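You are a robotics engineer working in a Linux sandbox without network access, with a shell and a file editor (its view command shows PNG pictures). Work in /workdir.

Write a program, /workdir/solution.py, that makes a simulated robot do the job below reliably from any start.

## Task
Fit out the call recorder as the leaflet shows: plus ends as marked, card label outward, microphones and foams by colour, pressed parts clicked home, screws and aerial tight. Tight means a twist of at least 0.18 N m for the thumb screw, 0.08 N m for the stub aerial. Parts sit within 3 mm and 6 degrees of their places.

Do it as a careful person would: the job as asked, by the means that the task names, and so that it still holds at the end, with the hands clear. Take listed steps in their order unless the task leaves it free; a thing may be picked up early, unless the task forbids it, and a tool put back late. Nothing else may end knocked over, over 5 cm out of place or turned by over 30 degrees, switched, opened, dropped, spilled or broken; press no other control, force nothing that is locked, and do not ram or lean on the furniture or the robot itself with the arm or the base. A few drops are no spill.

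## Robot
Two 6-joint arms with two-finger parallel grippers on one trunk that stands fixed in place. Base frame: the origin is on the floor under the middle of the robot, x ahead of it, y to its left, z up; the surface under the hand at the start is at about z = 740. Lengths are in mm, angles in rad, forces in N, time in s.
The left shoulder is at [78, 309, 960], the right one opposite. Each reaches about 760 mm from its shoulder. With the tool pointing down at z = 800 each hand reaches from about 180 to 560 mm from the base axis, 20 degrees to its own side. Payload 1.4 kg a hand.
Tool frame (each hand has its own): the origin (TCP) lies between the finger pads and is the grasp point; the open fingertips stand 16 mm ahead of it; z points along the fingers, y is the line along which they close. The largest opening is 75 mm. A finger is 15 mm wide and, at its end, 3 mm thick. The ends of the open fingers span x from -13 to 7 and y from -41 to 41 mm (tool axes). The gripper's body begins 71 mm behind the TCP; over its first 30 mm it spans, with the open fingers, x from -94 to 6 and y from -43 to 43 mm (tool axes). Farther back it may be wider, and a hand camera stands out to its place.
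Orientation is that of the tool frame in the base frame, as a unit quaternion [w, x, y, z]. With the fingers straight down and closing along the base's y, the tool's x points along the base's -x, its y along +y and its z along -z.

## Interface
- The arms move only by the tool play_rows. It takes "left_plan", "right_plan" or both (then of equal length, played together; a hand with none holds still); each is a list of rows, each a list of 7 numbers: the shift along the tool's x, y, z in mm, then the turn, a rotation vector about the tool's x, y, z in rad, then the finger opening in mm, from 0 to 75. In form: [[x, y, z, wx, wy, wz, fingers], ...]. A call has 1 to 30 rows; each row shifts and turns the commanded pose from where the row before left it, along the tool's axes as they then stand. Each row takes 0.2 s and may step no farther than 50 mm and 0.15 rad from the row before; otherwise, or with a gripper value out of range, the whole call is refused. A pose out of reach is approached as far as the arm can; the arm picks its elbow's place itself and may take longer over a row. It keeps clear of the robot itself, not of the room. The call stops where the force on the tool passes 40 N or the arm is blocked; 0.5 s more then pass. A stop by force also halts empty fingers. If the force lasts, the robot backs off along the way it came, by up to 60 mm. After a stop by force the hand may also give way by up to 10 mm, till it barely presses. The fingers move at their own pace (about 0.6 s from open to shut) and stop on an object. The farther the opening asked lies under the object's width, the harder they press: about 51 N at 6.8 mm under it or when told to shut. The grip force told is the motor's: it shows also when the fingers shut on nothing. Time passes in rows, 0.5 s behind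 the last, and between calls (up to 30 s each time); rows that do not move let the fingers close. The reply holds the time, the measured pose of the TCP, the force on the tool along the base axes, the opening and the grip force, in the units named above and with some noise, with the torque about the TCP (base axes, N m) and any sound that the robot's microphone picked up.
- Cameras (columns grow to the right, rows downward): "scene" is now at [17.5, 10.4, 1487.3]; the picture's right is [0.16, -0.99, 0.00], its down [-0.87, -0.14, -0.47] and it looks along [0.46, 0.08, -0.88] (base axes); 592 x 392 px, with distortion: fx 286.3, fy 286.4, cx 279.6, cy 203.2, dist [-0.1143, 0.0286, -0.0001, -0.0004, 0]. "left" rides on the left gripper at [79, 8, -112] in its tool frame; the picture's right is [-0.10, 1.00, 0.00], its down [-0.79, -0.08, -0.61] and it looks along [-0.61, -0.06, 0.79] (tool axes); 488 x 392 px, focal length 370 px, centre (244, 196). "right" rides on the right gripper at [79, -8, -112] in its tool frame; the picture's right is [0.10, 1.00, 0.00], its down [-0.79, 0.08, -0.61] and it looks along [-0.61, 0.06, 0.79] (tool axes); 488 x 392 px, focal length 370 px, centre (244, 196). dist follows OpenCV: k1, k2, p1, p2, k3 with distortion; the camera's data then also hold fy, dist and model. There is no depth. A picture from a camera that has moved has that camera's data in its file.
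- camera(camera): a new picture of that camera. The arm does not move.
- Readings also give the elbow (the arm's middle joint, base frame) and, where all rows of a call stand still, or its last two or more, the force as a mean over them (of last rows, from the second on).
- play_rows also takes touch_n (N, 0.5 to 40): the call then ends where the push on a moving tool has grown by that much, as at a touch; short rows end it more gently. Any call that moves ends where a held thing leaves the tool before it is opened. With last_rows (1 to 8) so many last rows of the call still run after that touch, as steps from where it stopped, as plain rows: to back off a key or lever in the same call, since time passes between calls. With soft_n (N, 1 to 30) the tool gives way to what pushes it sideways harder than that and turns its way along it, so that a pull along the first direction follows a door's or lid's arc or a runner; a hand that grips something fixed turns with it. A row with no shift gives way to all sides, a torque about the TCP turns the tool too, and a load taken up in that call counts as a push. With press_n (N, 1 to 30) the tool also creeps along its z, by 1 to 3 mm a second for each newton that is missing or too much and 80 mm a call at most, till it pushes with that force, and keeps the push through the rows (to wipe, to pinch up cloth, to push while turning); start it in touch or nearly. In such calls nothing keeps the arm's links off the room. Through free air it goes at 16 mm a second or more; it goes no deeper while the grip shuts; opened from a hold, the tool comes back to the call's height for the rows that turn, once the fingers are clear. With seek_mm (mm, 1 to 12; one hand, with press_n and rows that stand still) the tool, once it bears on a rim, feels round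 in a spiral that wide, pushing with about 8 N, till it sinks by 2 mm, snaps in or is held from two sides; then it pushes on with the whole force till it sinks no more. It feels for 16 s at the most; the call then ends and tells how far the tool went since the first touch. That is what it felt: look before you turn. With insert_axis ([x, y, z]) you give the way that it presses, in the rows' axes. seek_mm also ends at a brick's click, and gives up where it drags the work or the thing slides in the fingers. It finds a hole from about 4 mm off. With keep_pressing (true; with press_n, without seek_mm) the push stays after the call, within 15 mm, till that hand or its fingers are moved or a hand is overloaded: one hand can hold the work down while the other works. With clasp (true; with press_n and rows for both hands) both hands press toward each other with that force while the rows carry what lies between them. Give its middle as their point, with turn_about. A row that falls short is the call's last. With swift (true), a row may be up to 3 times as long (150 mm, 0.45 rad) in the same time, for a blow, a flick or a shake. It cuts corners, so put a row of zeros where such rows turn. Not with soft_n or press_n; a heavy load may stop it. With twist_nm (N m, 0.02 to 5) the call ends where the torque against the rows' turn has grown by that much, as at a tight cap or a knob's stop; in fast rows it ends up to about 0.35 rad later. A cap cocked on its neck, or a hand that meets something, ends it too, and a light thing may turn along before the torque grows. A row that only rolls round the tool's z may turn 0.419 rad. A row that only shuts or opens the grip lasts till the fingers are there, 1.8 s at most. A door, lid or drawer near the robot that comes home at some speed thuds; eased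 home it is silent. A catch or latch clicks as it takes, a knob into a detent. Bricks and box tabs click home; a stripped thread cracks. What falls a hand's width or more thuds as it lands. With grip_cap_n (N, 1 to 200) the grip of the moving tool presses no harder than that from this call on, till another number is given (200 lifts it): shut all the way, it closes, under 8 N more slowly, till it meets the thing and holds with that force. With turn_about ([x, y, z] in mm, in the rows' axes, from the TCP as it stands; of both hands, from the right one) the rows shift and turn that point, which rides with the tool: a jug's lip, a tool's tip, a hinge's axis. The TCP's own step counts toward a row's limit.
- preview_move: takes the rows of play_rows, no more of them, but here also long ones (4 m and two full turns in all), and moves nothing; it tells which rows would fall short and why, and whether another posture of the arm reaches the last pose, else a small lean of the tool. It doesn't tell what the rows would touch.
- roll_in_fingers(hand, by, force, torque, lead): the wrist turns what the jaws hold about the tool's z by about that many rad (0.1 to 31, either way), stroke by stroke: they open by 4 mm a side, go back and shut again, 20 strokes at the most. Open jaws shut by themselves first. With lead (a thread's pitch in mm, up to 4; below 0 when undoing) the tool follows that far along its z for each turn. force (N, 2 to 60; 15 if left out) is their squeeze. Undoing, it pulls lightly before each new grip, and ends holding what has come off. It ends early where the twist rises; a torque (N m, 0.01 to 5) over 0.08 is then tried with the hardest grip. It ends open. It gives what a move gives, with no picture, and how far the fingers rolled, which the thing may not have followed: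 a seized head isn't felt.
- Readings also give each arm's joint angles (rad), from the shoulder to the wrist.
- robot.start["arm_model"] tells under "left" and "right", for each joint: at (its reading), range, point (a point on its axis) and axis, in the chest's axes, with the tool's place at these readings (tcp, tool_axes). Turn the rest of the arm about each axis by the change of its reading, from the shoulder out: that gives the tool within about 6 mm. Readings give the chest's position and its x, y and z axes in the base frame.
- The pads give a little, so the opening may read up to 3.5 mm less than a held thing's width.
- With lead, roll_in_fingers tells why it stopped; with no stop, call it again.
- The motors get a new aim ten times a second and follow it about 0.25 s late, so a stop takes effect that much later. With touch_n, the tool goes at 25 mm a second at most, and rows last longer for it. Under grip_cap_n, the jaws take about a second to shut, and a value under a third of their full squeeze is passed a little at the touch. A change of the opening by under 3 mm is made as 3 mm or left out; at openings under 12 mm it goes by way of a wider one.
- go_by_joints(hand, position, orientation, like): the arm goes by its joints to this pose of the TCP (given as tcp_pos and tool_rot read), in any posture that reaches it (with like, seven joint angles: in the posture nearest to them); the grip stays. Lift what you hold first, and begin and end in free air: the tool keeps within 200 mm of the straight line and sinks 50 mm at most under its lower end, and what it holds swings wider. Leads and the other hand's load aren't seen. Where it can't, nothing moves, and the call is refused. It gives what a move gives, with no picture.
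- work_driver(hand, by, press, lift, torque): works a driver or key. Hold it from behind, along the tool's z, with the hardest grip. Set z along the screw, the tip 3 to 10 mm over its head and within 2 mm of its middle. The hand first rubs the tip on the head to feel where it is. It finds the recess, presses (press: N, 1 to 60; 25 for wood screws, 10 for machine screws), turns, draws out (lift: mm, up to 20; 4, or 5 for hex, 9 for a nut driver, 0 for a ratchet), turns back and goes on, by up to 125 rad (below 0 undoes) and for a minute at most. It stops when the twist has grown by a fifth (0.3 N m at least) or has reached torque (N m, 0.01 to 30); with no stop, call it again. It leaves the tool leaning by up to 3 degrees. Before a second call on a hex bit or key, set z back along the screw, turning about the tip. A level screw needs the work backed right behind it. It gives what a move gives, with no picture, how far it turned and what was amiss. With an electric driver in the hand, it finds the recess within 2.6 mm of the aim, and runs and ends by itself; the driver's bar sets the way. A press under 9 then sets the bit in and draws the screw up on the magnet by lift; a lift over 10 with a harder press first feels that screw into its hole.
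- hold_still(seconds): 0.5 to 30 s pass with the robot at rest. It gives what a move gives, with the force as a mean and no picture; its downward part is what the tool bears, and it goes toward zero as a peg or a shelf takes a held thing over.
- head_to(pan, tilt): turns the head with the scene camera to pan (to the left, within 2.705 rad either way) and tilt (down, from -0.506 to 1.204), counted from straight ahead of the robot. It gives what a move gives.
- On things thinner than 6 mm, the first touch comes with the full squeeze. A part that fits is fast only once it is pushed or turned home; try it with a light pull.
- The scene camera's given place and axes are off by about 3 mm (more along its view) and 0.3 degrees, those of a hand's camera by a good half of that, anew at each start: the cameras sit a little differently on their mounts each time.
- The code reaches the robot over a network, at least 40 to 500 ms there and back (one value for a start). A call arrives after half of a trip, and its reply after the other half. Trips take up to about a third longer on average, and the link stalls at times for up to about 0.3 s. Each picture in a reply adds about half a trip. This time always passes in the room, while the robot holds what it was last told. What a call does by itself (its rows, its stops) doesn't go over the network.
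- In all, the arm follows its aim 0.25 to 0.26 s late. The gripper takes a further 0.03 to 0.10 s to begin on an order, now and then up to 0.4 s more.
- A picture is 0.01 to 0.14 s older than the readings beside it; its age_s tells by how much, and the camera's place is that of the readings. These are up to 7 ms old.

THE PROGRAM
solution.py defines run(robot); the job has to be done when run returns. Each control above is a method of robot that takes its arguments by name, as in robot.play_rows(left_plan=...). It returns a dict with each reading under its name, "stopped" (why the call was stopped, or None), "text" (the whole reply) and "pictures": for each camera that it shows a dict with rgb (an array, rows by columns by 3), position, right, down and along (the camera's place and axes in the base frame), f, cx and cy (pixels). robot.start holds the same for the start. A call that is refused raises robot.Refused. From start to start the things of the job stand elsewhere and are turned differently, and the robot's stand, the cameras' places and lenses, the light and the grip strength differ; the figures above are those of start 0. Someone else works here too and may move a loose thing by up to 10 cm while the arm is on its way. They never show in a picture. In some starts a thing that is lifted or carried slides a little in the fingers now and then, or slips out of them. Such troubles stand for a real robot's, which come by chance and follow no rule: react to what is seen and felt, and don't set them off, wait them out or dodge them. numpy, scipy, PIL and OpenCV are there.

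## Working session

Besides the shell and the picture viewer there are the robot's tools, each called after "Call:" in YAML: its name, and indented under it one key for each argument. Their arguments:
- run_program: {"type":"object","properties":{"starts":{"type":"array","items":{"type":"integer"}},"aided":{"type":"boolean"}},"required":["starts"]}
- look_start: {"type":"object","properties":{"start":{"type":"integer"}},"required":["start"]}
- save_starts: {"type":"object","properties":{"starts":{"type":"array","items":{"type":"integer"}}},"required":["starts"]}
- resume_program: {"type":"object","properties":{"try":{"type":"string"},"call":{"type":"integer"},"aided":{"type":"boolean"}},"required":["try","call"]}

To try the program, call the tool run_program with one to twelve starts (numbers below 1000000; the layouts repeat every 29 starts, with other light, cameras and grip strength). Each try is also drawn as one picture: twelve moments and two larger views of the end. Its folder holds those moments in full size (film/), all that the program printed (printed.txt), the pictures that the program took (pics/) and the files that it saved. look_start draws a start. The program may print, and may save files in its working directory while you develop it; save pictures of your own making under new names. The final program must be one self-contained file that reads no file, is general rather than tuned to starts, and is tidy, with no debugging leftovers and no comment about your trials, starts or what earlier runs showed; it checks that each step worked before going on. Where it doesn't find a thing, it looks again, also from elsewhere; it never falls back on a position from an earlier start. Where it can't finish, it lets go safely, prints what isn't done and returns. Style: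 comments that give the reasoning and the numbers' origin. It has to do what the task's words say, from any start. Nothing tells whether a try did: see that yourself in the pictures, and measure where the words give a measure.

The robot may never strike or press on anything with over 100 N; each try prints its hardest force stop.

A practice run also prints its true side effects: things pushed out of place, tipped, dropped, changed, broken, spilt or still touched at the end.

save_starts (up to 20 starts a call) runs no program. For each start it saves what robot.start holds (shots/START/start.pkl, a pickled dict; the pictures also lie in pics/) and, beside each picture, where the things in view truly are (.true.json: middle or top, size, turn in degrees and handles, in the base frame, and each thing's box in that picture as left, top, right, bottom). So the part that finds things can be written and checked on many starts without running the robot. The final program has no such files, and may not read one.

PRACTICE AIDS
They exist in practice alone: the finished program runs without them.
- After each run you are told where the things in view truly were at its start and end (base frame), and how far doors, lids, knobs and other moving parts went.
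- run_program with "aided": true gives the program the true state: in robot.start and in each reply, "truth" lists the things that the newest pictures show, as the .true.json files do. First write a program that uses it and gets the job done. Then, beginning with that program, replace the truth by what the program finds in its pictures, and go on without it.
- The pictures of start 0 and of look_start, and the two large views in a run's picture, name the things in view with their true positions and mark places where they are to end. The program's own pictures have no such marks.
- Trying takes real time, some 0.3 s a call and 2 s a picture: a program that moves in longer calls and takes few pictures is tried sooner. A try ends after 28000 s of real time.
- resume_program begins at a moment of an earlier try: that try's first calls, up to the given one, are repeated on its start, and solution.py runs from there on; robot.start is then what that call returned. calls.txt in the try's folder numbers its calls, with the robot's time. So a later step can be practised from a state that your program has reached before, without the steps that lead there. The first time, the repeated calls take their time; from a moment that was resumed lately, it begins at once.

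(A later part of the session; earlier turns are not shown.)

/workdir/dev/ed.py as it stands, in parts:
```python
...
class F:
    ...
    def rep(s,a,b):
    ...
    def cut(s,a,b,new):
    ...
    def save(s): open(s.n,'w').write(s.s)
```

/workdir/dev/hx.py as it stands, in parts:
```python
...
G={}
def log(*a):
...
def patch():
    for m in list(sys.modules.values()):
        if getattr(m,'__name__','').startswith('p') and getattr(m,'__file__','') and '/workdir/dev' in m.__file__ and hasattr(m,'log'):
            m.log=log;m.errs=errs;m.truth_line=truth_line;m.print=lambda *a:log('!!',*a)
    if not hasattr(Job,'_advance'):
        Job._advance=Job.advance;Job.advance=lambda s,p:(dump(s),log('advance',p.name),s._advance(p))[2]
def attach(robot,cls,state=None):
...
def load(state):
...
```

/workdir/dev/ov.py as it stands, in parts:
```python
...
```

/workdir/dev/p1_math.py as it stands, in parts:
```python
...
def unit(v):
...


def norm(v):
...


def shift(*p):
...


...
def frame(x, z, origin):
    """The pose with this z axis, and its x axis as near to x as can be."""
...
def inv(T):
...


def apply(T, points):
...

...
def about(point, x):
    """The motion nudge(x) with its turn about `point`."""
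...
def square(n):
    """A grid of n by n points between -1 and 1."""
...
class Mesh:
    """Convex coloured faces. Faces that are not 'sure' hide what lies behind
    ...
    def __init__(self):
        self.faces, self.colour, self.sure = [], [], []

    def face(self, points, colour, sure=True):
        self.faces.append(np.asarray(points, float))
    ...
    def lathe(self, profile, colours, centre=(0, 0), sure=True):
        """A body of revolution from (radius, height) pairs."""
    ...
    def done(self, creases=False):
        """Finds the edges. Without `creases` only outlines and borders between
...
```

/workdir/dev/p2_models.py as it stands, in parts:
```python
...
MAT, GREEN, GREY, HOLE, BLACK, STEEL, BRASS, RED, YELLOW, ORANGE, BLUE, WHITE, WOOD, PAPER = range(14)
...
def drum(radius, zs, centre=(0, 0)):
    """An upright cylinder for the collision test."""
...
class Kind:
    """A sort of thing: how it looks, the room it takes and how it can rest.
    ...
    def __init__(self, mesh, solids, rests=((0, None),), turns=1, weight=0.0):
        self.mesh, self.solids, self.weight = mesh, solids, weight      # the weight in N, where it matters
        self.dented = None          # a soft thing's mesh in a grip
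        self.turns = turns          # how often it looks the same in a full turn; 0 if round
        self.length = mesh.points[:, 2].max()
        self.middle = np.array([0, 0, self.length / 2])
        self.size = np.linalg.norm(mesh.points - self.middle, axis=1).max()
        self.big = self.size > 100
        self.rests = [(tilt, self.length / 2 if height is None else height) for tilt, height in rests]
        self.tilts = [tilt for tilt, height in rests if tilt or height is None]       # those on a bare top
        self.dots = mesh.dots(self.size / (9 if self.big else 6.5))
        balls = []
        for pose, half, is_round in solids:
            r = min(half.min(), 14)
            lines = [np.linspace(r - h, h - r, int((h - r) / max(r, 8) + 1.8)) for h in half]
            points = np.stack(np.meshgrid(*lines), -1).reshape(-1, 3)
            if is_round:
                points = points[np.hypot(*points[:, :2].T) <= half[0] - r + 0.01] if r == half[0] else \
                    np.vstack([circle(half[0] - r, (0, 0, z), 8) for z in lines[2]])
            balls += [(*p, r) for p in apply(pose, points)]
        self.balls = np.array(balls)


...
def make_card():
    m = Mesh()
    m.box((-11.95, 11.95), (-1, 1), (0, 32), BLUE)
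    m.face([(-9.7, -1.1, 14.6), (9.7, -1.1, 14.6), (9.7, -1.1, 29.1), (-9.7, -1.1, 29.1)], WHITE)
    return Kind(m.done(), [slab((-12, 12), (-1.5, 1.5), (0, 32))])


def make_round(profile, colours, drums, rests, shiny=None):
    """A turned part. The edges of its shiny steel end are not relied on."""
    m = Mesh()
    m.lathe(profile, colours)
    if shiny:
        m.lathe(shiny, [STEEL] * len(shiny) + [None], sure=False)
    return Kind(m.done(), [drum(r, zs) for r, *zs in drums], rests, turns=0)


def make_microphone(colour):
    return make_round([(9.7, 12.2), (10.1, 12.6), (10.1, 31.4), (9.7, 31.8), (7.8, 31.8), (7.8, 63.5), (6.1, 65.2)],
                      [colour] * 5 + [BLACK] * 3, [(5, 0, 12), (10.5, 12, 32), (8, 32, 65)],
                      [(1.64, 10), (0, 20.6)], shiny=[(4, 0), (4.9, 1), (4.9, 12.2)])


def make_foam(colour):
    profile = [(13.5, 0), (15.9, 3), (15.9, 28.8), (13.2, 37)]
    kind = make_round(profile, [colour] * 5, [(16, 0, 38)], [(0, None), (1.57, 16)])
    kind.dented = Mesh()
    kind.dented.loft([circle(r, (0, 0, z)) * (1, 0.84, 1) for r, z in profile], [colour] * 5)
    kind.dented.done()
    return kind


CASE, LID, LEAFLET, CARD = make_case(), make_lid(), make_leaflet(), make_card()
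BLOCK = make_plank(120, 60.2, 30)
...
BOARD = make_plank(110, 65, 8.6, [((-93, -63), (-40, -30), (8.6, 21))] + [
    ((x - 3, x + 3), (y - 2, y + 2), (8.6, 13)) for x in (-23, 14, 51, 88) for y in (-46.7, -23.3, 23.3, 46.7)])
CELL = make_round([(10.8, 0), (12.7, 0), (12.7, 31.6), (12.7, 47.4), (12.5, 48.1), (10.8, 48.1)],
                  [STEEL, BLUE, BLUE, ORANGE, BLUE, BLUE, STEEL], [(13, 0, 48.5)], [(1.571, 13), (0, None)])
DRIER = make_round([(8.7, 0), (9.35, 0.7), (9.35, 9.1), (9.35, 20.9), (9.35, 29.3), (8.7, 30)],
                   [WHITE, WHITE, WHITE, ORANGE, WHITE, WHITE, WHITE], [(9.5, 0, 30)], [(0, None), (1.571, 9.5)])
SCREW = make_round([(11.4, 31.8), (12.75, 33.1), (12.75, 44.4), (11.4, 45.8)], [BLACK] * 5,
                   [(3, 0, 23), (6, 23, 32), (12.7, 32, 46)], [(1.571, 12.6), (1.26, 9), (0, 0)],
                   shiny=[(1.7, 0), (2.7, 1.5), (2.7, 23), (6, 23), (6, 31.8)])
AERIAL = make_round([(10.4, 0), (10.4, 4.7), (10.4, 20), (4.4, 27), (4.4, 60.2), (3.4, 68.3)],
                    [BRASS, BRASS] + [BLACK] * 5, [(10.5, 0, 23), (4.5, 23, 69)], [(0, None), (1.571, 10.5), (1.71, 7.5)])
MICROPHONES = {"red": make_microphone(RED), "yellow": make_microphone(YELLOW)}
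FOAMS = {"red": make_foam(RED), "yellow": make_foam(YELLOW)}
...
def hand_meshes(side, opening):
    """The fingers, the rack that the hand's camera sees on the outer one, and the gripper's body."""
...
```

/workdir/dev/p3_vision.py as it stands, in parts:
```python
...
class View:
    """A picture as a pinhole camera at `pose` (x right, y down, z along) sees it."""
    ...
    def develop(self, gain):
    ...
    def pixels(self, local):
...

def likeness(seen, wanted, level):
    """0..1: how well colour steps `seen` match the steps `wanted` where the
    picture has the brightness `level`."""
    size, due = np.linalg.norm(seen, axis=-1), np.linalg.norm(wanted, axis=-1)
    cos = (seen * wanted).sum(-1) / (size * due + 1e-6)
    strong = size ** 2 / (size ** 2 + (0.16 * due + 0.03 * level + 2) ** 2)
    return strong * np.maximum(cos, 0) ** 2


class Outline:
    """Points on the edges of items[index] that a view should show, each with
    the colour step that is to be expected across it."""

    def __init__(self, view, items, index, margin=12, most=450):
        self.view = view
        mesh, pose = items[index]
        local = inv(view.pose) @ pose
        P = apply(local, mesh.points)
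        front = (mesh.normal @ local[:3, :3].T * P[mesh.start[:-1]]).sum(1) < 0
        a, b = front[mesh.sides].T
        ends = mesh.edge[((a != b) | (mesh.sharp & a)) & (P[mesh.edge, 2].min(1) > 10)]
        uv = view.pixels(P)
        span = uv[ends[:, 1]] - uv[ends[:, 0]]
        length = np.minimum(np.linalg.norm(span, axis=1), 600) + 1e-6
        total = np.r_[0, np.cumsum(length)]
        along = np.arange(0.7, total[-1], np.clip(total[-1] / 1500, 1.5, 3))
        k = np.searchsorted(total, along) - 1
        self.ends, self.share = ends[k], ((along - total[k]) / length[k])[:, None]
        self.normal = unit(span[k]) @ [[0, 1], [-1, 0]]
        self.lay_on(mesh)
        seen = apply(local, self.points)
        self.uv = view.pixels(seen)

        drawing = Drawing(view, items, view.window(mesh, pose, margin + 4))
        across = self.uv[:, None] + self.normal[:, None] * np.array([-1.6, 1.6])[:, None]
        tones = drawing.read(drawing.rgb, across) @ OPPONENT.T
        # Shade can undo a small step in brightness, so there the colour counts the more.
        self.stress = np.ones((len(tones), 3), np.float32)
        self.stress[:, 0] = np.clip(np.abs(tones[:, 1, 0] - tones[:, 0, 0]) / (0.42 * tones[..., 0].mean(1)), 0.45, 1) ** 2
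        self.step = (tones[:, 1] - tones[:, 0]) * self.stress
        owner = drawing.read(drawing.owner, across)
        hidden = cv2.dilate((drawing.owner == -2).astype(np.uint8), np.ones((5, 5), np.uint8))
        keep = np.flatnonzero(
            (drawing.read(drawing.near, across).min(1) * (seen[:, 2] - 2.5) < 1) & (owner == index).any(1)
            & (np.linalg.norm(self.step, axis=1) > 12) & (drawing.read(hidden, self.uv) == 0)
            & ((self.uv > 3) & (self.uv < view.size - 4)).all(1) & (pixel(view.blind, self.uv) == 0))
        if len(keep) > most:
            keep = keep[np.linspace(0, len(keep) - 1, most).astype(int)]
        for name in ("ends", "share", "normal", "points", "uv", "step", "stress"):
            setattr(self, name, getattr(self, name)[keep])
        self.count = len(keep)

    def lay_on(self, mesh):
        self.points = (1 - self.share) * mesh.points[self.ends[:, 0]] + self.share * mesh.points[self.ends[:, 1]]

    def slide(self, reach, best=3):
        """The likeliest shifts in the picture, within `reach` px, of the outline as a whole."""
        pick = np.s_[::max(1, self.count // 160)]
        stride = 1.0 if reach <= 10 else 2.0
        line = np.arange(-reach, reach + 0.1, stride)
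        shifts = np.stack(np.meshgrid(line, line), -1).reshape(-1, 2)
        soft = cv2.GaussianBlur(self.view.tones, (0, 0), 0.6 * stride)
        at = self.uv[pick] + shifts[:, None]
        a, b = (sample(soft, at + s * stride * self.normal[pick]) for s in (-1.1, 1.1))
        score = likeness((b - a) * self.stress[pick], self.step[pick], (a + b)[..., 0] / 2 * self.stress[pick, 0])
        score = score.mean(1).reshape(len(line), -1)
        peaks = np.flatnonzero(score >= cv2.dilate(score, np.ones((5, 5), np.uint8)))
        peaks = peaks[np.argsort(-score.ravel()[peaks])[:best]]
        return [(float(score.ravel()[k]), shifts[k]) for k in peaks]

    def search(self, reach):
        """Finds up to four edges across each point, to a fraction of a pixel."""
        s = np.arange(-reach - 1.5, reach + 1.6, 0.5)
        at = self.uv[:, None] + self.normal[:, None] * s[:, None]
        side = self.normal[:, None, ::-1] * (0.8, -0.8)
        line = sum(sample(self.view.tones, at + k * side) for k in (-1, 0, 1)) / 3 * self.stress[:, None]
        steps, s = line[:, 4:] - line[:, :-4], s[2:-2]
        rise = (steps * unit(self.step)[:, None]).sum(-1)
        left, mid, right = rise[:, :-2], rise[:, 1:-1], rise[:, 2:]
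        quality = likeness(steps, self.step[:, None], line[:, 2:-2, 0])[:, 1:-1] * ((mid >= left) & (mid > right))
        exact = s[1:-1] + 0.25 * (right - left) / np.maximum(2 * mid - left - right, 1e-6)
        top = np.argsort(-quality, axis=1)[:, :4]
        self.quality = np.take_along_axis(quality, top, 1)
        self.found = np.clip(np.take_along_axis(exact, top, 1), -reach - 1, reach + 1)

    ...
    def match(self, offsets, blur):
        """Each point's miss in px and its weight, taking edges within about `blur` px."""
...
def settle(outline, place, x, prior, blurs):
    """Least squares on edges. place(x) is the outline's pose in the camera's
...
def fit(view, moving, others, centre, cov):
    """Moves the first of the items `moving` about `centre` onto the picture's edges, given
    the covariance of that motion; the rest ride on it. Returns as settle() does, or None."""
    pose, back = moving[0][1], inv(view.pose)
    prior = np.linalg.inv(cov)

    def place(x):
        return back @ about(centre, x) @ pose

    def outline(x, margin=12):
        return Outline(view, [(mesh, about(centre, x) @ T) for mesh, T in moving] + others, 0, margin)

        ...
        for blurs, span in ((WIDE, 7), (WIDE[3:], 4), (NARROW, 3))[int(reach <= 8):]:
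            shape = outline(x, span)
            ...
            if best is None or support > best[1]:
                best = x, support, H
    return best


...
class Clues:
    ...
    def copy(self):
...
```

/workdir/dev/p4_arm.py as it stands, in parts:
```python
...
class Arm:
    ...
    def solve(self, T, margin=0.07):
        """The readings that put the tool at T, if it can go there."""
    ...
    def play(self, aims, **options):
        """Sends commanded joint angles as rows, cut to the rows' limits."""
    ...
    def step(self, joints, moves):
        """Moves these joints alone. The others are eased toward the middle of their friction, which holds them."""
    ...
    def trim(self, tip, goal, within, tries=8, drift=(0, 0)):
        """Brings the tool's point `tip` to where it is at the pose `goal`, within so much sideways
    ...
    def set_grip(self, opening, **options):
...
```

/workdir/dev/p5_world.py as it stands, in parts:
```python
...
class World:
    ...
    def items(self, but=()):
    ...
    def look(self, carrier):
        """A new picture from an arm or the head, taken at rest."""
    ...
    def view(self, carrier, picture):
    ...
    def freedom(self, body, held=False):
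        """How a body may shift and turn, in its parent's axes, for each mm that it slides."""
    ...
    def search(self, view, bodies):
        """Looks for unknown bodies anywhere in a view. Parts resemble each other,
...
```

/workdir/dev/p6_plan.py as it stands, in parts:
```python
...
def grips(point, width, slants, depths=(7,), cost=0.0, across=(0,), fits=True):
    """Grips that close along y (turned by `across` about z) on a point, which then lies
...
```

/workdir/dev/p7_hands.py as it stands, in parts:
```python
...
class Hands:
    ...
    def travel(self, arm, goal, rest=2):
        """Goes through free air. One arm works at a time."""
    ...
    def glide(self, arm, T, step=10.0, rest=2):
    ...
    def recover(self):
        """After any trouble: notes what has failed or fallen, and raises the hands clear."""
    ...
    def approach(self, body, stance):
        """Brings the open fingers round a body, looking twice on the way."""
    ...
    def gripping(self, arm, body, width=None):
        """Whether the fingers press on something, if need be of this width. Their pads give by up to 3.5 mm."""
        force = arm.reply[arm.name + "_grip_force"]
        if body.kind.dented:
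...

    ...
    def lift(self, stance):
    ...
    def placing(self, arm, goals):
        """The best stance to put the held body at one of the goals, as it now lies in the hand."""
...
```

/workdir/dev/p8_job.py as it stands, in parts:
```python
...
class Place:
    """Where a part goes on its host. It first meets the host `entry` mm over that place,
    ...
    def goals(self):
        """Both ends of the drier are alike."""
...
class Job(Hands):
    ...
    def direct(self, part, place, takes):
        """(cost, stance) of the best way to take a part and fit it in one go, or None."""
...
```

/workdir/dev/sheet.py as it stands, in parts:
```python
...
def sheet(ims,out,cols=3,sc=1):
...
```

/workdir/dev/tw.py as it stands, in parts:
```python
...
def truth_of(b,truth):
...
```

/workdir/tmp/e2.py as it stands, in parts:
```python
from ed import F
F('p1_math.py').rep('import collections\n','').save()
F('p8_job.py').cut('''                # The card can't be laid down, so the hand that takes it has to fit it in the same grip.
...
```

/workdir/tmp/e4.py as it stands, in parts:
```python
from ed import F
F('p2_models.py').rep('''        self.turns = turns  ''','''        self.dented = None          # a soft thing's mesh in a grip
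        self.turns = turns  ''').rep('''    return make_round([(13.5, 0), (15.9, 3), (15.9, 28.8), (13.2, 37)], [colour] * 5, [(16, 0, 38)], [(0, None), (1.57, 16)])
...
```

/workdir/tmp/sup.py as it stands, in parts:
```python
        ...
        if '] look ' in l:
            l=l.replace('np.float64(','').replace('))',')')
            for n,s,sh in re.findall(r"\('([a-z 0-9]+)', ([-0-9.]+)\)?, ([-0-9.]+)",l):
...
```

```bash
cd /workdir; ls runs/019_start30/state | tail -12 | tr '\n' ' '; cat dev/tw.py | head -40; cp solution.py dev/drv_full.py; cat > solution.py <<'EOF'
import sys; sys.path.insert(0,'/workdir/dev')
from hx import *
import hx
def run(robot):
    h=attach(robot,Job,'/workdir/runs/019_start30/state/0200.pkl');w=h.world;R=hx.G['R']
    h.trying=None;h.planner.failed=[]
    for a in w.arms: a.robot=R
    def tr(b): return np.array(truth_of(b,R.truth)['centre'])
    for c in ('red','yellow'):
      try:
        foam,mic=w.foams[c],w.microphones[c]
        place=Place(c+' foam',[foam],w.case,shift(*SOCKETS[c],70.5),23,2.2,1.5,32,True)
        takes=h.planner.takes(foam);cost,st=h.direct(foam,place,takes);arm=st.arm
        st=h.approach(foam,st)
        def grip(dent,st):
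            arm.set_grip(31.8-dent);arm.play([arm.aim]*3)
            log('GRIP',dent,arm.width,arm.reply[arm.name+'_grip_force'],arm.reply['stopped'])
            local=inv(arm.pose)@foam.pose;due=inv(st.grip.pose);pivot=apply(st.grip.pose,(-1,0,9))*Z
            local=frame(due[:3,0],local[:3,2]*(1,0,1),apply(local,pivot)*(1,0,1))@shift(-pivot)
            foam.put(arm.pose@local,w.freedom(foam,True)*(1,10,1,3,.3,1.5),arm);h.grips[arm]=st.grip
        def report(tag):
            v=w.look(arm)
            log(tag,'over',foam.pose[:3,3]-place.pose[:3,3],'true',tr(foam)-tr(mic)-(0,0,28),'tilt',truth_of(foam,R.truth)['tilt'],arm.reply[arm.name+'_force'],arm.width,arm.reply[arm.name+'_grip_force'],v)
        grip(2.0,st);h.lift(st);report('lifted')
        stance=h.placing(arm,place.goals());spin=inv(place.pose)@stance.tool@foam.local
        def tool(height,aside=(0,0)): return shift(*aside,height)@place.pose@spin@inv(foam.local)
        h.travel(arm,arm.solve(tool(53),.03));h.look(arm,w.case);h.glide(arm,tool(37),8,0);h.glide(arm,tool(29),3);h.look(arm,w.case);report('above')
        def attempt(aside,depth):
            tip=foam.local[:3,3];drift=arm.arc(tip)[0][:2]
            arm.trim(tip,tool(26,np.array(aside)-drift*4),(.6,1.5,.03,.2),drift=drift)
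            arm.dip(tip,(foam.pose-place.pose)[2,3]-20)
            at=(foam.pose-place.pose)[:2,3]
            h.glide(arm,tool(23-depth,aside),2);report(f'TRY {aside}')
        def release():
            pose=foam.pose;arm.set_grip(45);arm.play([arm.aim]*3);foam.put(place.pose,np.ones(6)*[.5,.5,1,.01,.01,0],w.case);report('released')
        attempt((0,0),8)
        h.glide(arm,tool(4),3);report('deep');release()
        for dent,aside in ((3.5,(0,0)),(2,(0,2)),(2,(2,0)),(5,(0,0)),(2,(-3,0)),(2,(0,-3))) if c=='red' else ((3,(0,0)),(3,(1.5,0)),(3,(0,1.5)),(6.5,(0,0)),(1,(0,0))):
            if abs(tr(foam)[2]-830)>2: log('gone');break
            T=place.pose@spin@st.grip.pose if False else tool(0)@np.eye(4)
            T=shift(0,0,1)@place.pose@spin@st.grip.pose
            h.glide(arm,T,3);arm.trim(GRASP,T,(1,1.5,.03,.1))
            foam.put(shift(0,0,1)@place.pose,np.ones(6)*[.5,.5,1,.01,.01,0],w.case)
            grip(dent,st);spin=inv(place.pose)@foam.pose;spin[:3,3]=0
            h.glide(arm,tool(30),3);report('raised')
            attempt(aside,7)
            if any(aside):
                h.glide(arm,tool(28,aside),3);attempt((0,0),12)
            release()
      except (Trouble,R.Refused) as e: log('!!',e)
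      h.recover()
EOF
```

```text
0180.pkl 0200.pkl 0214.pkl 0221.pkl 0376.pkl 0379.pkl 0382.pkl 0397.pkl 0404.pkl 0546.pkl 0549.pkl 0552.pkl """dev: offline tests of the world on saved pictures"""
import pickle,sys,time,glob
from p5_world import *
from sheet import sheet
np.set_printoptions(precision=2,suppress=True,linewidth=170)
NAMES={'case':'recorder case','lid':'recorder lid','block':'drilled block','board':'cell board','cell':'recorder cell','screw':'thumb screw','aerial':'stub aerial','card':'memory card','drier':'drier canister','red foam':'red foam windshield','yellow foam':'yellow foam windshield','red microphone':'red microphone','yellow microphone':'yellow microphone'}
def truth_of(b,truth):
    n=NAMES.get(b.name) or NAMES.get(b.name.split()[0])
    c=[t for t in truth if t['name']==n]
    return min(c,key=lambda t:norm(b.centre-t['centre'])) if c else None
class Fake:
    def __init__(s,start): s.start=start
def setq(w,P):
    for a in w.arms: a.q=a.motors=P['q'][a.name].copy();a.width=P['width'][a.name]
def draw(w,view,sc=2,bodies=None,gamma=.8):
    im=cv2.resize((255*np.clip(view.rgb/230,0,1)**gamma).astype(np.uint8),None,fx=sc,fy=sc,interpolation=cv2.INTER_CUBIC)
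    w.aim_view(view)
    for b in bodies or w.known():
        o=Outline(view,[(b.kind.mesh,b.pose)]+w.items([b]),0)
        if not o.count: continue
        o.search(3);ww=o.match(np.zeros(o.count),.8)[1]
        for uv,k in zip(o.uv,ww):
            u,v=np.rint((uv+.5)*sc-.5).astype(int); im[max(v,0):v+1+(sc>2),max(u,0):u+1+(sc>2)]=(0,255,255) if k>.5 else (255,0,255)
    return im
def clear_shot(s):
    P=pickle.load(open(f'/workdir/runs/009_start{s}/shots.pkl','rb'));return [p for p in P if p['cam']=='scene'][0]
```

Call:
resume_program:
  try: "019_start30"
  call: 200
  aided: true

```text
start 30: the program crashed; ended at 608 s after 191 calls; force stops 0; side effects: rec foam is still touched; picture: runs/022_start30/film.png
truly, at the start (base frame, mm): recorder case middle [422.0, 4.0, 764.0], turned -72.0 degrees; drier canister middle [492.0, 211.0, 764.0], turned 74.0 degrees; recorder lid middle [683.0, 143.0, 760.0], turned 98.0 degrees; recorder cell middle [349.0, 271.0, 753.0], turned 112.0 degrees; recorder cell middle [401.0, 369.0, 753.0], turned 142.0 degrees; recorder cell middle [472.0, 404.0, 758.0], turned 110.0 degrees; recorder cell middle [613.0, -18.0, 753.0], turned 174.0 degrees; memory card middle [484.0, 351.0, 765.0], turned -88.0 degrees; thumb screw middle [435.0, -328.0, 770.0], turned -65.0 degrees; thumb screw middle [460.0, -383.0, 770.0], turned -65.0 degrees; stub aerial middle [510.0, -343.0, 804.0], turned -65.0 degrees; red microphone middle [636.0, -117.0, 750.0], turned -36.0 degrees; yellow microphone middle [598.0, -176.0, 750.0], turned 13.0 degrees; red foam windshield middle [382.0, -220.0, 790.0], turned -65.0 degrees; yellow foam windshield middle [407.0, -275.0, 790.0], turned -65.0 degrees;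 drilled block middle [450.0, -288.0, 759.0], turned -65.0 degrees
truly, at the end (base frame, mm): recorder case middle [313.0, 3.0, 764.0], turned 90.0 degrees; drier canister middle [492.0, 211.0, 764.0], turned 74.0 degrees; recorder lid middle [683.0, 143.0, 760.0], turned 98.0 degrees; recorder cell middle [349.0, 271.0, 753.0], turned 112.0 degrees; recorder cell middle [401.0, 369.0, 753.0], turned 142.0 degrees; recorder cell middle [472.0, 404.0, 758.0], turned 110.0 degrees; recorder cell middle [613.0, -18.0, 753.0], turned 174.0 degrees; memory card middle [484.0, 351.0, 765.0], turned -88.0 degrees; thumb screw middle [435.0, -328.0, 770.0], turned -65.0 degrees; thumb screw middle [460.0, -383.0, 770.0], turned -65.0 degrees; yellow microphone middle [253.0, 88.0, 801.0], turned 84.0 degrees; red foam windshield middle [252.0, -82.0, 828.0], turned -82.0 degrees; yellow foam windshield middle [404.0, -274.0, 833.0], turned -66.0 degrees; drilled block middle [450.0, -288.0, 759.0], turned -65.0 degrees
Traceback (most recent call last):
  File "solution.py", line 24, in run
    grip(2.0,st);h.lift(st);report('lifted')
                            ~~~~~~^^^^^^^^^^
  File "solution.py", line 23, in report
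    log(tag,'over',foam.pose[:3,3]-place.pose[:3,3],'true',tr(foam)-tr(mic)-(0,0,28),'tilt',truth_of(foam,R.truth)['tilt'],arm.reply[arm.name+'_force'],arm.width,arm.reply[arm.name+'_grip_force'],v)
                                                                    ~~^^^^^
  File "solution.py", line 8, in tr
    def tr(b): return np.array(truth_of(b,R.truth)['centre'])
                               ~~~~~~~~~~~~~~~~~~~^^^^^^^^^^
TypeError: 'NoneType' object is not subscriptable
```

```bash
cd /workdir; grep "GRIP\|over\|!!\|>>" runs/022_start30/log.txt | sed 's/np.float64//g' | cut -c1-190
```

```text
[12 395] GRIP 2.0 28.5 0.3 None
[17 400] lifted over [ 130.41 -140.45    2.24] true [ 129. -141.    4.] tilt 1 [-0.3, -0.1, -1.5] 28.5 1.2 ov/0017.jpg
[26 409] above over [ 2.13  0.14 29.83] true [ 2.  0. 32.] tilt 1 [1.0, 0.2, 0.9] 28.5 1.0 ov/0026.jpg
[33 417] TRY (0, 0) over [ 0.17  0.24 18.22] true [ 0.  0. 21.] tilt 1 [1.6, 1.1, 1.8] 28.5 1.0 ov/0033.jpg
[36 420] deep over [-0.17  0.19  6.06] true [ 0.  0. 21.] tilt 1 [-0.5, -0.6, 2.8] 28.5 1.4 ov/0036.jpg
[40 424] released over [-0. -0.  0.] true [0. 0. 1.] tilt 0 [0.4, 0.0, 0.0] 45.5 0.1 ov/0040.jpg
[45 430]    >> stopped in row 1 (right hand): the held thing left the tool; the commanded pose is now the measured one
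[46 431] GRIP 3.5 27.0 2.1 None
[49 436] raised over [-0.27 -0.29 32.1 ] true [0. 0. 1.] tilt 0 [0.4, -0.4, -1.9] 26.6 0.1 ov/0049.jpg
[52 440]    >> heard: snap
[55 443] TRY (0, 0) over [ 1.99  0.39 23.11] true [0. 0. 0.] tilt 1 [2.1, 2.2, 11.0] 26.6 0.1 ov/0055.jpg
[59 446] released over [-0. -0.  0.] true [0. 0. 0.] tilt 0 [-0.5, 0.0, 0.6] 44.8 0.0 ov/0059.jpg
[62 451]    >> heard: pop
[63 452] GRIP 2 30.0 0.8 None
[66 457] raised over [-1.65 -1.87 30.43] true [-1. -1. 30.] tilt 1 [-0.2, 0.4, -0.8] 30.0 0.7 ov/0066.jpg
[72 463] TRY (0, 2) over [-1.62  0.87 18.02] true [-1.  1. 19.] tilt 5 [1.9, 1.7, 0.3] 30.0 1.1 ov/0072.jpg
[78 471] TRY (0, 0) over [ 0.01 -0.35  9.95] true [ 0.  0. 11.] tilt 1 [0.6, 0.5, 1.4] 30.0 0.9 ov/0078.jpg
[82 475] released over [-0. -0.  0.] true [0. 0. 1.] tilt 0 [0.9, 0.6, 0.4] 44.8 0.1 ov/0082.jpg
[85 479] GRIP 2 30.0 0.2 None
[88 484] raised over [-1.43 -1.87 29.61] true [-1. -1. 29.] tilt 1 [-0.1, -1.3, -1.5] 30.0 0.9 ov/0088.jpg
[95 492] TRY (2, 0) over [ 0.8  -0.12 15.35] true [ 2.  0. 16.] tilt 5 [0.6, -0.6, 0.9] 30.0 1.1 ov/0095.jpg
[101 499] TRY (0, 0) over [ 0.41 -0.38 10.21] true [ 1.  0. 11.] tilt 4 [0.2, 0.9, 1.0] 30.0 0.7 ov/0101.jpg
[105 503] released over [-0. -0.  0.] true [0. 0. 1.] tilt 0 [-0.4, -0.3, 1.0] 44.8 0.1 ov/0105.jpg
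[108 507]    >> stopped in row 1 (right hand): the held thing left the tool; the commanded pose is now the measured one
[109 508] GRIP 5 25.5 4.3 None
[110 511]    >> heard: snap
[112 512] raised over [-1.52 -2.45 29.71] true [ 0.  0. -1.] tilt 0 [0.4, 0.1, -1.3] 25.2 0.0 ov/0112.jpg
[118 519] TRY (0, 0) over [ 0.87  0.93 22.95] true [ 0. -1. -1.] tilt 0 [1.3, 1.1, 12.0] 25.2 0.3 ov/0118.jpg
[122 523] released over [-0. -0.  0.] true [ 0.  0. -1.] tilt 0 [-0.1, 0.5, 1.3] 45.1 0.0 ov/0122.jpg
[125 528] GRIP 2 28.5 1.0 None
[128 532] raised over [-1.68 -2.62 29.58] true [ 0.  0. -1.] tilt 0 [-0.2, -0.3, -2.5] 28.1 0.0 ov/0128.jpg
[135 540] TRY (-3, 0) over [-2.85  0.14 22.32] true [ 0.  0. -1.] tilt 0 [1.9, 1.8, 4.5] 28.1 0.2 ov/0135.jpg
[143 550] TRY (0, 0) over [ 0.37  0.22 21.94] true [ 0.  0. -1.] tilt 0 [1.6, -0.4, 12.3] 28.1 0.6 ov/0143.jpg
[147 553] released over [-0. -0.  0.] true [ 0.  0. -1.] tilt 0 [0.6, -0.5, 0.3] 45.1 0.0 ov/0147.jpg
[151 558] GRIP 2 29.2 0.3 None
[154 563] raised over [-1.62 -2.98 29.14] true [ 0.  0. -1.] tilt 0 [0.2, -0.1, -1.7] 29.2 0.1 ov/0154.jpg
[160 569] TRY (0, -3) over [-1.34 -1.62 17.57] true [ 0.  0. -1.] tilt 0 [0.8, 1.6, 0.0] 29.2 0.4 ov/0160.jpg
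[168 578] TRY (0, 0) over [ 0.1  -2.07 11.74] true [ 0.  0. -1.] tilt 0 [0.2, 0.8, 2.5] 29.2 0.8 ov/0168.jpg
[172 582] released over [-0. -0.  0.] true [ 0.  0. -1.] tilt 0 [0.0, 0.7, 0.4] 45.5 0.0 ov/0172.jpg
[187 603]    >> stopped in row 1 (right hand): the held thing left the tool; the commanded pose is now the measured one
[188 604] GRIP 2.0 28.5 1.1 None
```

```bash
cd /workdir; cat tmp/sup.py; python tmp/sup.py 021; python - <<'EOF'
import re,glob,collections
W=collections.defaultdict(list)
for f in glob.glob('runs/02[1]*/log.txt')+glob.glob('runs/019*/log.txt'):
    cur=None
    for l in open(f):
        m=re.search(r'===== (\w+ ?\w*?) |relay (\w+ ?[a-z]*)|(case) to',l)
        if m: cur=[g for g in m.groups() if g][0].split()[-1] if 'micro' in l or 'foam' in l else [g for g in m.groups() if g][0].split()[0]
        m=re.search(r'\] shut ([\d.]+)',l)
        if m: W[cur].append(float(m.group(1)))
for k,v in W.items(): print(k,sorted(collections.Counter(v).items()))
EOF
python dev/ov.py 021_start45 1467,1481,1492,1511,1516,1519 3 1.0 250,100,750,560
```

```text
import re,glob,sys,collections,numpy as np
D=collections.defaultdict(list)
for pat in sys.argv[1:]:
  for f in glob.glob(f'/workdir/runs/{pat}*/log.txt'):
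    for l in open(f):
        if '] look ' in l:
            l=l.replace('np.float64(','').replace('))',')')
            for n,s,sh in re.findall(r"\('([a-z 0-9]+)', ([-0-9.]+)\)?, ([-0-9.]+)",l):
                if float(sh)>0.3: D[re.sub(r' \d','',n)].append(float(s))
for n,v in D.items():
    v=np.array(v);print(f'{n:20s}',len(v),'zero',(v==0).sum(),np.percentile(v[v>0],(0,5,25,50,90)).round(2))
case                 217 zero 1 [0.37 0.57 0.69 0.75 0.79]
cell                 105 zero 2 [0.51 0.57 0.62 0.68 0.73]
card                 88 zero 0 [0.46 0.54 0.65 0.72 0.79]
drier                20 zero 0 [0.5  0.56 0.64 0.72 0.83]
lid                  107 zero 2 [0.43 0.5  0.61 0.74 0.84]
screw                174 zero 1 [0.34 0.4  0.58 0.67 0.83]
aerial               24 zero 0 [0.61 0.65 0.7  0.72 0.8 ]
red microphone       46 zero 0 [0.49 0.5  0.55 0.61 0.73]
yellow microphone    31 zero 0 [0.49 0.52 0.56 0.63 0.73]
red foam             105 zero 16 [0.24 0.26 0.44 0.6  0.77]
case [(2.9, 1), (3.0, 2), (44.8, 2), (44.9, 2), (45.2, 1)]
cell [(24.8, 1), (25.0, 2), (25.1, 9), (25.2, 10), (25.5, 3)]
card [(1.1, 4), (1.2, 3)]
drier [(17.4, 1), (17.9, 2), (18.0, 1)]
lid [(13.3, 1), (13.6, 1), (13.7, 7), (13.8, 1), (69.5, 2), (69.6, 1)]
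thumb [(0.0, 2), (23.6, 5), (23.7, 3), (23.8, 2), (23.9, 14), (24.0, 8), (24.1, 17), (24.3, 23), (24.4, 15), (24.5, 13), (24.8, 1), (25.8, 1), (27.4, 1), (27.7, 1), (28.1, 9), (28.5, 21)]
screw [(23.9, 1), (24.5, 1)]
aerial [(19.6, 1), (19.8, 1), (19.9, 1), (20.0, 4), (20.1, 7), (20.2, 4), (20.4, 3)]
microphone [(14.4, 8), (14.7, 3), (14.8, 3), (15.0, 2), (19.4, 1), (19.5, 4), (19.6, 7), (19.7, 3), (19.8, 4), (24.8, 1), (25.2, 2), (25.3, 2)]
foam [(23.7, 1), (23.9, 1), (24.1, 1), (24.7, 2), (25.0, 2), (25.1, 7), (25.2, 1), (25.3, 3), (25.5, 1), (25.7, 1), (25.8, 2), (25.9, 1), (26.2, 2), (26.6, 3), (27.0, 1), (28.1, 1)]
```

View /workdir/tmp/a.png

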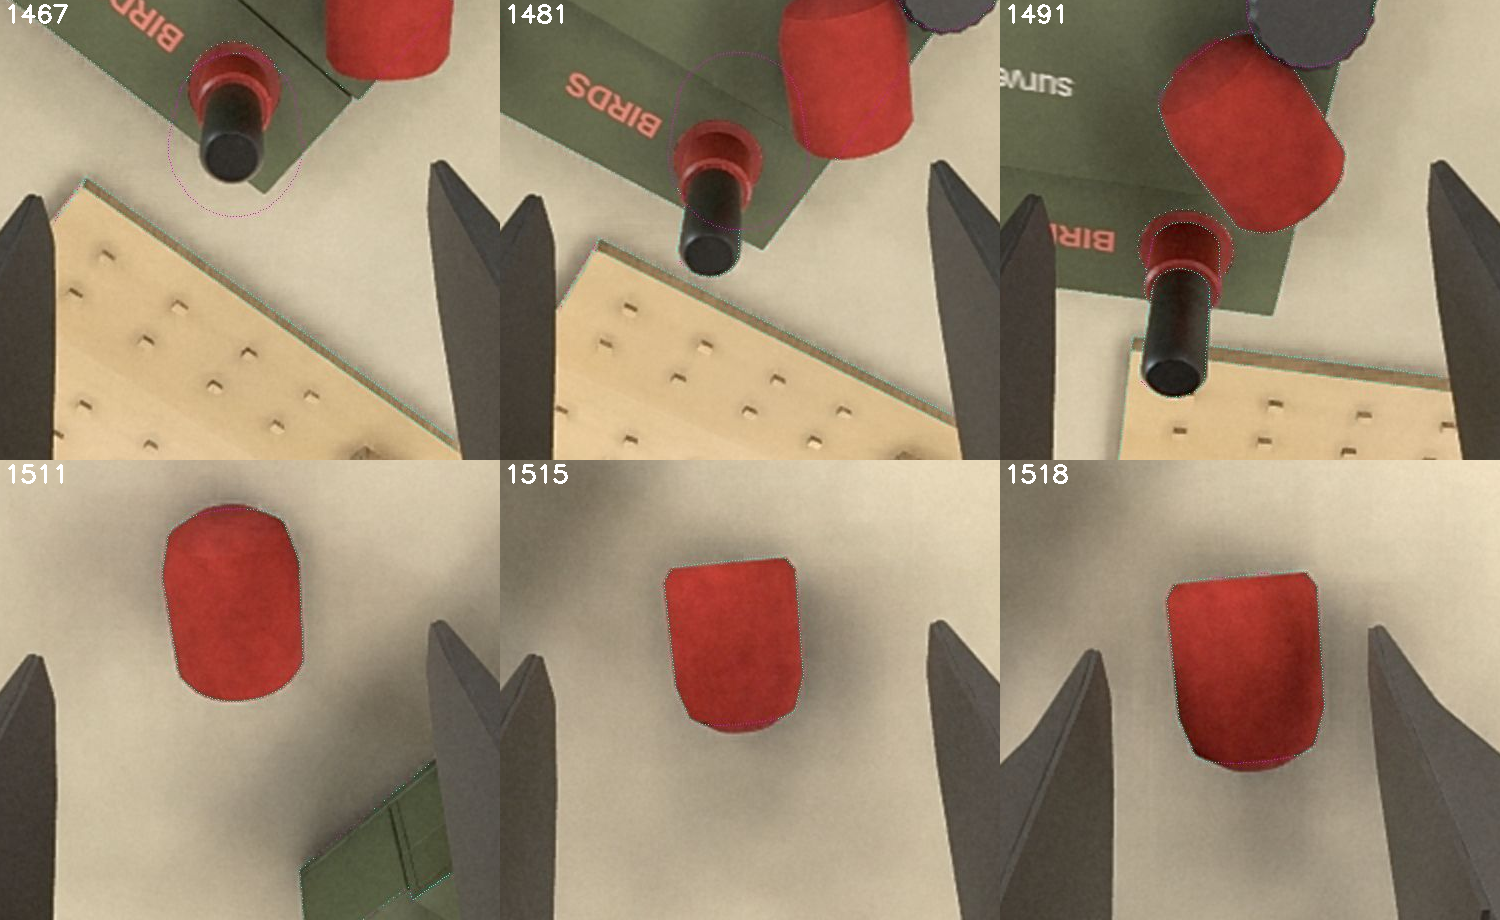

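```bash
cd /workdir/dev; cat ed.py; cat > /tmp/e1.py <<'EOF'
from ed import F
F('p1_math.py').rep('''        self.faces, self.colour, self.sure = [], [], []
''','''        self.faces, self.colour, self.sure = [], [], []
        self.stub = 0       # a shorter edge counts as if it were this many px long
''').save()
f=F('p2_models.py')
f.rep('''        self.dented = None          # a soft thing's mesh in a grip
''','''        self.soft = False
        self.twin = None            # the turn end for end, where the thing then looks much the same
''')
f.rep('''    m.face([(-9.7, -1.1, 14.6), (9.7, -1.1, 14.6), (9.7, -1.1, 29.1), (-9.7, -1.1, 29.1)], WHITE)
''','''    m.face([(-9.7, -1.1, 14.6), (9.7, -1.1, 14.6), (9.7, -1.1, 29.1), (-9.7, -1.1, 29.1)], WHITE)
    m.stub = 25     # seen on edge, only its 2 mm wide ends tell where it lies in its own plane
''')
f.cut('def make_round(','def make_microphone','''def make_round(profile, colours, drums, rests, steel=None, twin=None):
    """A turned part, maybe with a steel end. Turned over about the height `twin`, it looks much the same."""
    m = Mesh()
    m.lathe(profile, colours)
    if steel:
        m.lathe(steel, [STEEL] * len(steel) + [None])
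    kind = Kind(m.done(), [drum(r, zs) for r, *zs in drums], rests, turns=0)
    kind.twin = twin and about(twin * Z, np.r_[0, 0, 0, 0, np.pi, 0])
    return kind


''')
f.rep('shiny=[(4, 0)','steel=[(4, 0)').rep("shiny=[(1.7, 0), (2.7, 1.5), (2.7, 23), (6, 23), (6, 31.8)])","steel=[(1.7, 0), (2.7, 1.5), (2.7, 23), (6, 23), (6, 31.8)], twin=38.8)")
f.rep("[(1.571, 12.6), (1.26, 9), (0, 0)],","[(1.571, 12.6), (1.26, 9), (np.pi, None), (0, 0)],")
f.rep("[(13, 0, 48.5)], [(1.571, 13), (0, None)])","[(13, 0, 48.5)], [(1.571, 13), (0, None)], twin=24)")
f.cut('def make_foam(','CASE, LID, LEAFLET','''def make_foam(colour):
    kind = make_round([(13.5, 0), (15.9, 3), (15.9, 28.8), (13.2, 37), (7.5, 39.3), (2, 40)], [colour] * 7,
                      [(16, 0, 40)], [(0, None), (1.57, 16)], twin=19.5)
    kind.soft = True
    return kind


''')
f.save()
f=F('p3_vision.py')
f.cut('def likeness(','class Outline','''def likeness(seen, wanted, level, shiny):
    """0..1: how well colour steps `seen` match the steps `wanted` where the picture has the
    brightness `level`. Steel mirrors the room, so at its `shiny` edges any step will do."""
    size, due = np.linalg.norm(seen, axis=-1), np.linalg.norm(wanted, axis=-1)
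    cos = np.where(shiny, 0.9, (seen * wanted).sum(-1) / (size * due + 1e-6))
    strong = size ** 2 / (size ** 2 + (0.16 * due + 0.03 * level + 2) ** 2)
    return strong * np.maximum(cos, 0) ** 2


''')
f.rep('''        ends = mesh.edge[((a != b) | (mesh.sharp & a)) & (P[mesh.edge, 2].min(1) > 10)]
        uv = view.pixels(P)
        span = uv[ends[:, 1]] - uv[ends[:, 0]]
        length = np.minimum(np.linalg.norm(span, axis=1), 600) + 1e-6
''','''        shown = ((a != b) | (mesh.sharp & a)) & (P[mesh.edge, 2].min(1) > 10)
        ends, uv = mesh.edge[shown], view.pixels(P)
        span = uv[ends[:, 1]] - uv[ends[:, 0]]
        length = np.clip(np.linalg.norm(span, axis=1), mesh.stub, 600) + 1e-6
''')
f.rep('''        self.normal = unit(span[k]) @ [[0, 1], [-1, 0]]
        self.lay_on(mesh)
''','''        self.normal = unit(span[k]) @ [[0, 1], [-1, 0]]
        self.shiny = (mesh.colour[mesh.sides[shown][k]] == STEEL).all(1)
        self.points = (1 - self.share) * mesh.points[ends[k, 0]] + self.share * mesh.points[ends[k, 1]]
''')
f.rep('''        self.ends, self.share = ends[k], ((along - total[k]) / length[k])[:, None]
''','''        share = ((along - total[k]) / length[k])[:, None]
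''').rep('(1 - self.share) * mesh.points[ends[k, 0]] + self.share *','(1 - share) * mesh.points[ends[k, 0]] + share *')
f.rep('''        self.step = (tones[:, 1] - tones[:, 0]) * self.stress
''','''        self.step = (tones[:, 1] - tones[:, 0]) * self.stress
        self.stress[self.shiny], self.step[self.shiny] = 1, (40, 0, 0)
''')
f.rep('''("ends", "share", "normal", "points", "uv", "step", "stress")''','''("shiny", "normal", "points", "uv", "step", "stress")''')
f.cut('    def lay_on(','    def slide(','')
f.rep('''        score = likeness((b - a) * self.stress[pick], self.step[pick], (a + b)[..., 0] / 2 * self.stress[pick, 0])
''','''        score = likeness((b - a) * self.stress[pick], self.step[pick], (a + b)[..., 0] / 2 * self.stress[pick, 0], self.shiny[pick])
''')
f.rep('''        rise = (steps * unit(self.step)[:, None]).sum(-1)
''','''        shiny = self.shiny[:, None]
        rise = np.where(shiny, np.linalg.norm(steps, axis=-1), (steps * unit(self.step)[:, None]).sum(-1))
''').rep('line[:, 2:-2, 0])[:, 1:-1]','line[:, 2:-2, 0], shiny)[:, 1:-1]')
f.rep('''the rest ride on it. Returns as settle() does, or None."""''','''the rest ride on it. Returns as settle()
    does, and the number of the outline's points; or None."""''').rep('best = x, support, H\n','best = x, support, H, shape.count\n')
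f.save()
EOF
PYTHONPATH=. python /tmp/e1.py; grep -n "lay_on\|\.share\b\|dented" *.py | grep -v "^old\|^gm\|^ba"; cat > rv.py <<'EOF'
"""dev: rebuild saved views"""
from hx import *
import glob
from sheet import sheet
def view_of(run,n):
    d=glob.glob('/workdir/runs/'+run+'*')[0]
    have=[int(os.path.basename(p)[:4]) for p in glob.glob(d+'/ov/*.pkl')];n=min(have,key=lambda k:abs(k-n))
    P=pickle.load(open(f'{d}/ov/{n:04d}.pkl','rb'))
    v=View(cv2.imdecode(P['raw'],1).astype(np.float32),P['f'],P['centre'],P['pose']);v.develop(P['gain'])
    if P['cam']!='head':
        k=int(P['cam']=='right');v.robot=[(m,inv(P['mounts'][k])@T) for m,T in hand_meshes(1-2*k,P['widths'][k])];P['tool']=P['pose']@inv(P['mounts'][k])
    return v,P
KIND=dict(case=CASE,lid=LID,board=BOARD,block=BLOCK,leaflet=LEAFLET,cell=CELL,aerial=AERIAL,screw=SCREW,card=CARD,drier=DRIER)
def kind_of(name):
    a=name.split();return KIND.get(a[0]) or (FOAMS if a[1]=='foam' else MICROPHONES)[a[0]]
def show(v,items,crop=110,sc=3):
    im=cv2.resize((255*np.clip(v.rgb/230,0,1)**.8).astype(np.uint8),None,fx=sc,fy=sc,interpolation=cv2.INTER_CUBIC)
    o=Outline(v,items,0);o.search(3);ww=o.match(np.zeros(o.count),.8)[1]
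    for uv,k in zip(o.uv,ww):
        u,w=np.rint((uv+.5)*sc-.5).astype(int);im[max(w,0):w+2,max(u,0):u+2]=(0,255,255) if k>.5 else (255,0,255)
    c=np.clip(o.uv.mean(0),crop/2,v.size-crop/2)*sc;a=(c-crop*sc/2).astype(int)
    return im[a[1]:a[1]+crop*sc,a[0]:a[0]+crop*sc].copy()
def tryfit(v,P,name,pose,spread,axes=None):
    k=kind_of(name);others=[(kind_of(n).mesh,T) for n,T in P['things'].items() if n!=name];c=apply(pose,k.middle)
    L=np.eye(6)
    if axes is not None: L[:3,:3]=L[3:,3:]=axes[:3,:3]
    r=fit(v,[(k.mesh,pose)],others,c,L@np.diag(np.square(spread))@L.T+np.diag([.2,.2,.2,1e-4,1e-4,1e-4]))
    if r is None: return None
    T=about(c,r[0])@pose
    return r[1],r[3],T,[(k.mesh,T)]+others,L.T@r[0]
EOF
cat > /tmp/t1.py <<'EOF'
from rv import *
ims=[]
for run,n,name in [('021_start38',827,'screw 2'),('021_start38',837,'screw 2'),('021_start38',841,'screw 2'),('021_start38',1069,'screw 1'),('021_start38',858,'screw 2'),('021_start38',1150,'screw 1'),('021_start34',892,'screw 1'),('021_start34',895,'screw 1'),('021_start34',931,'screw 1'),('021_start34',944,'screw 1'),('021_start34',963,'screw 1'),('021_start34',977,'screw 1'),('021_start30',372,'screw 1'),('021_start30',386,'screw 1'),('021_start30',398,'screw 1'),('021_start30',548,'screw 1'),('021_start45',947,'screw 1'),('021_start45',743,'screw 2'),('021_start38',908,'screw 2'),('021_start38',895,'screw 2')]:
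    v,P=view_of(run,n);T=P['things'][name];res=[]
    for G_ in (T,T@SCREW.twin):
        r=tryfit(v,P,name,G_,[3,3,3,.12,.12,.12])
        if r: res.append(r)
    print(run,n,[(round(r[0],2),r[1],round((r[0]-.35)*r[1])) for r in res])
    b=max(res,key=lambda r:(r[0]-.35)*r[1]);ims.append(show(v,b[3],130,2))
sheet(ims,'/workdir/tmp/a.png',5,1)
EOF
PYTHONPATH=. python /tmp/t1.py
```

```text
"""dev: tiny edit helper"""
class F:
    def __init__(s,name): s.n='/workdir/dev/'+name;s.s=open(s.n).read()
    def rep(s,a,b):
        assert s.s.count(a)==1,(s.s.count(a),a)
        s.s=s.s.replace(a,b);return s
    def cut(s,a,b,new):
        i=s.s.index(a);j=s.s.index(b,i);s.s=s.s[:i]+new+s.s[j:];return s
    def save(s): open(s.n,'w').write(s.s)
p4_arm.py:195:        return isinstance(self.parent, Arm) and self.kind.dented or self.kind.mesh, self.pose
p5_world.py:181:            if found and found[1] >= enough * (0.7 if body.kind.dented else 1):      # a foam's edges are faint
p7_hands.py:212:        if body.kind.dented:
p7_hands.py:217:        # A foam is only dented, with some 2 N, so that its bore stays open.
p7_hands.py:219:        arm.set_grip(width - 7 if body.kind.dented else 0, grip_cap_n=force)
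p8_job.py:362:        if place.push and not part.kind.dented and arm.pose[2, 2] < -0.95:
p8_job.py:371:        if part.kind.dented:Traceback (most recent call last):
  File "/tmp/t1.py", line 1, in <module>
    from rv import *
  File "/workdir/dev/rv.py", line 2, in <module>
    from hx import *
  File "/workdir/dev/hx.py", line 3, in <module>
    import p8_job,p2_models,p6_plan
  File "/workdir/dev/p8_job.py", line 1, in <module>
    from p7_hands import *
  File "/workdir/dev/p7_hands.py", line 1, in <module>
    from p6_plan import *
  File "/workdir/dev/p6_plan.py", line 1, in <module>
    from p5_world import *
  File "/workdir/dev/p5_world.py", line 1, in <module>
    from p4_arm import *
  File "/workdir/dev/p4_arm.py", line 1, in <module>
    from p3_vision import *
  File "/workdir/dev/p3_vision.py", line 1, in <module>
    from p2_models import *
  File "/workdir/dev/p2_models.py", line 1, in <module>
    from p1_math import *
  File "/workdir/dev/p1_math.py", line 4, in <module>
    import cv2
ModuleNotFoundError: No module named 'cv2'
```

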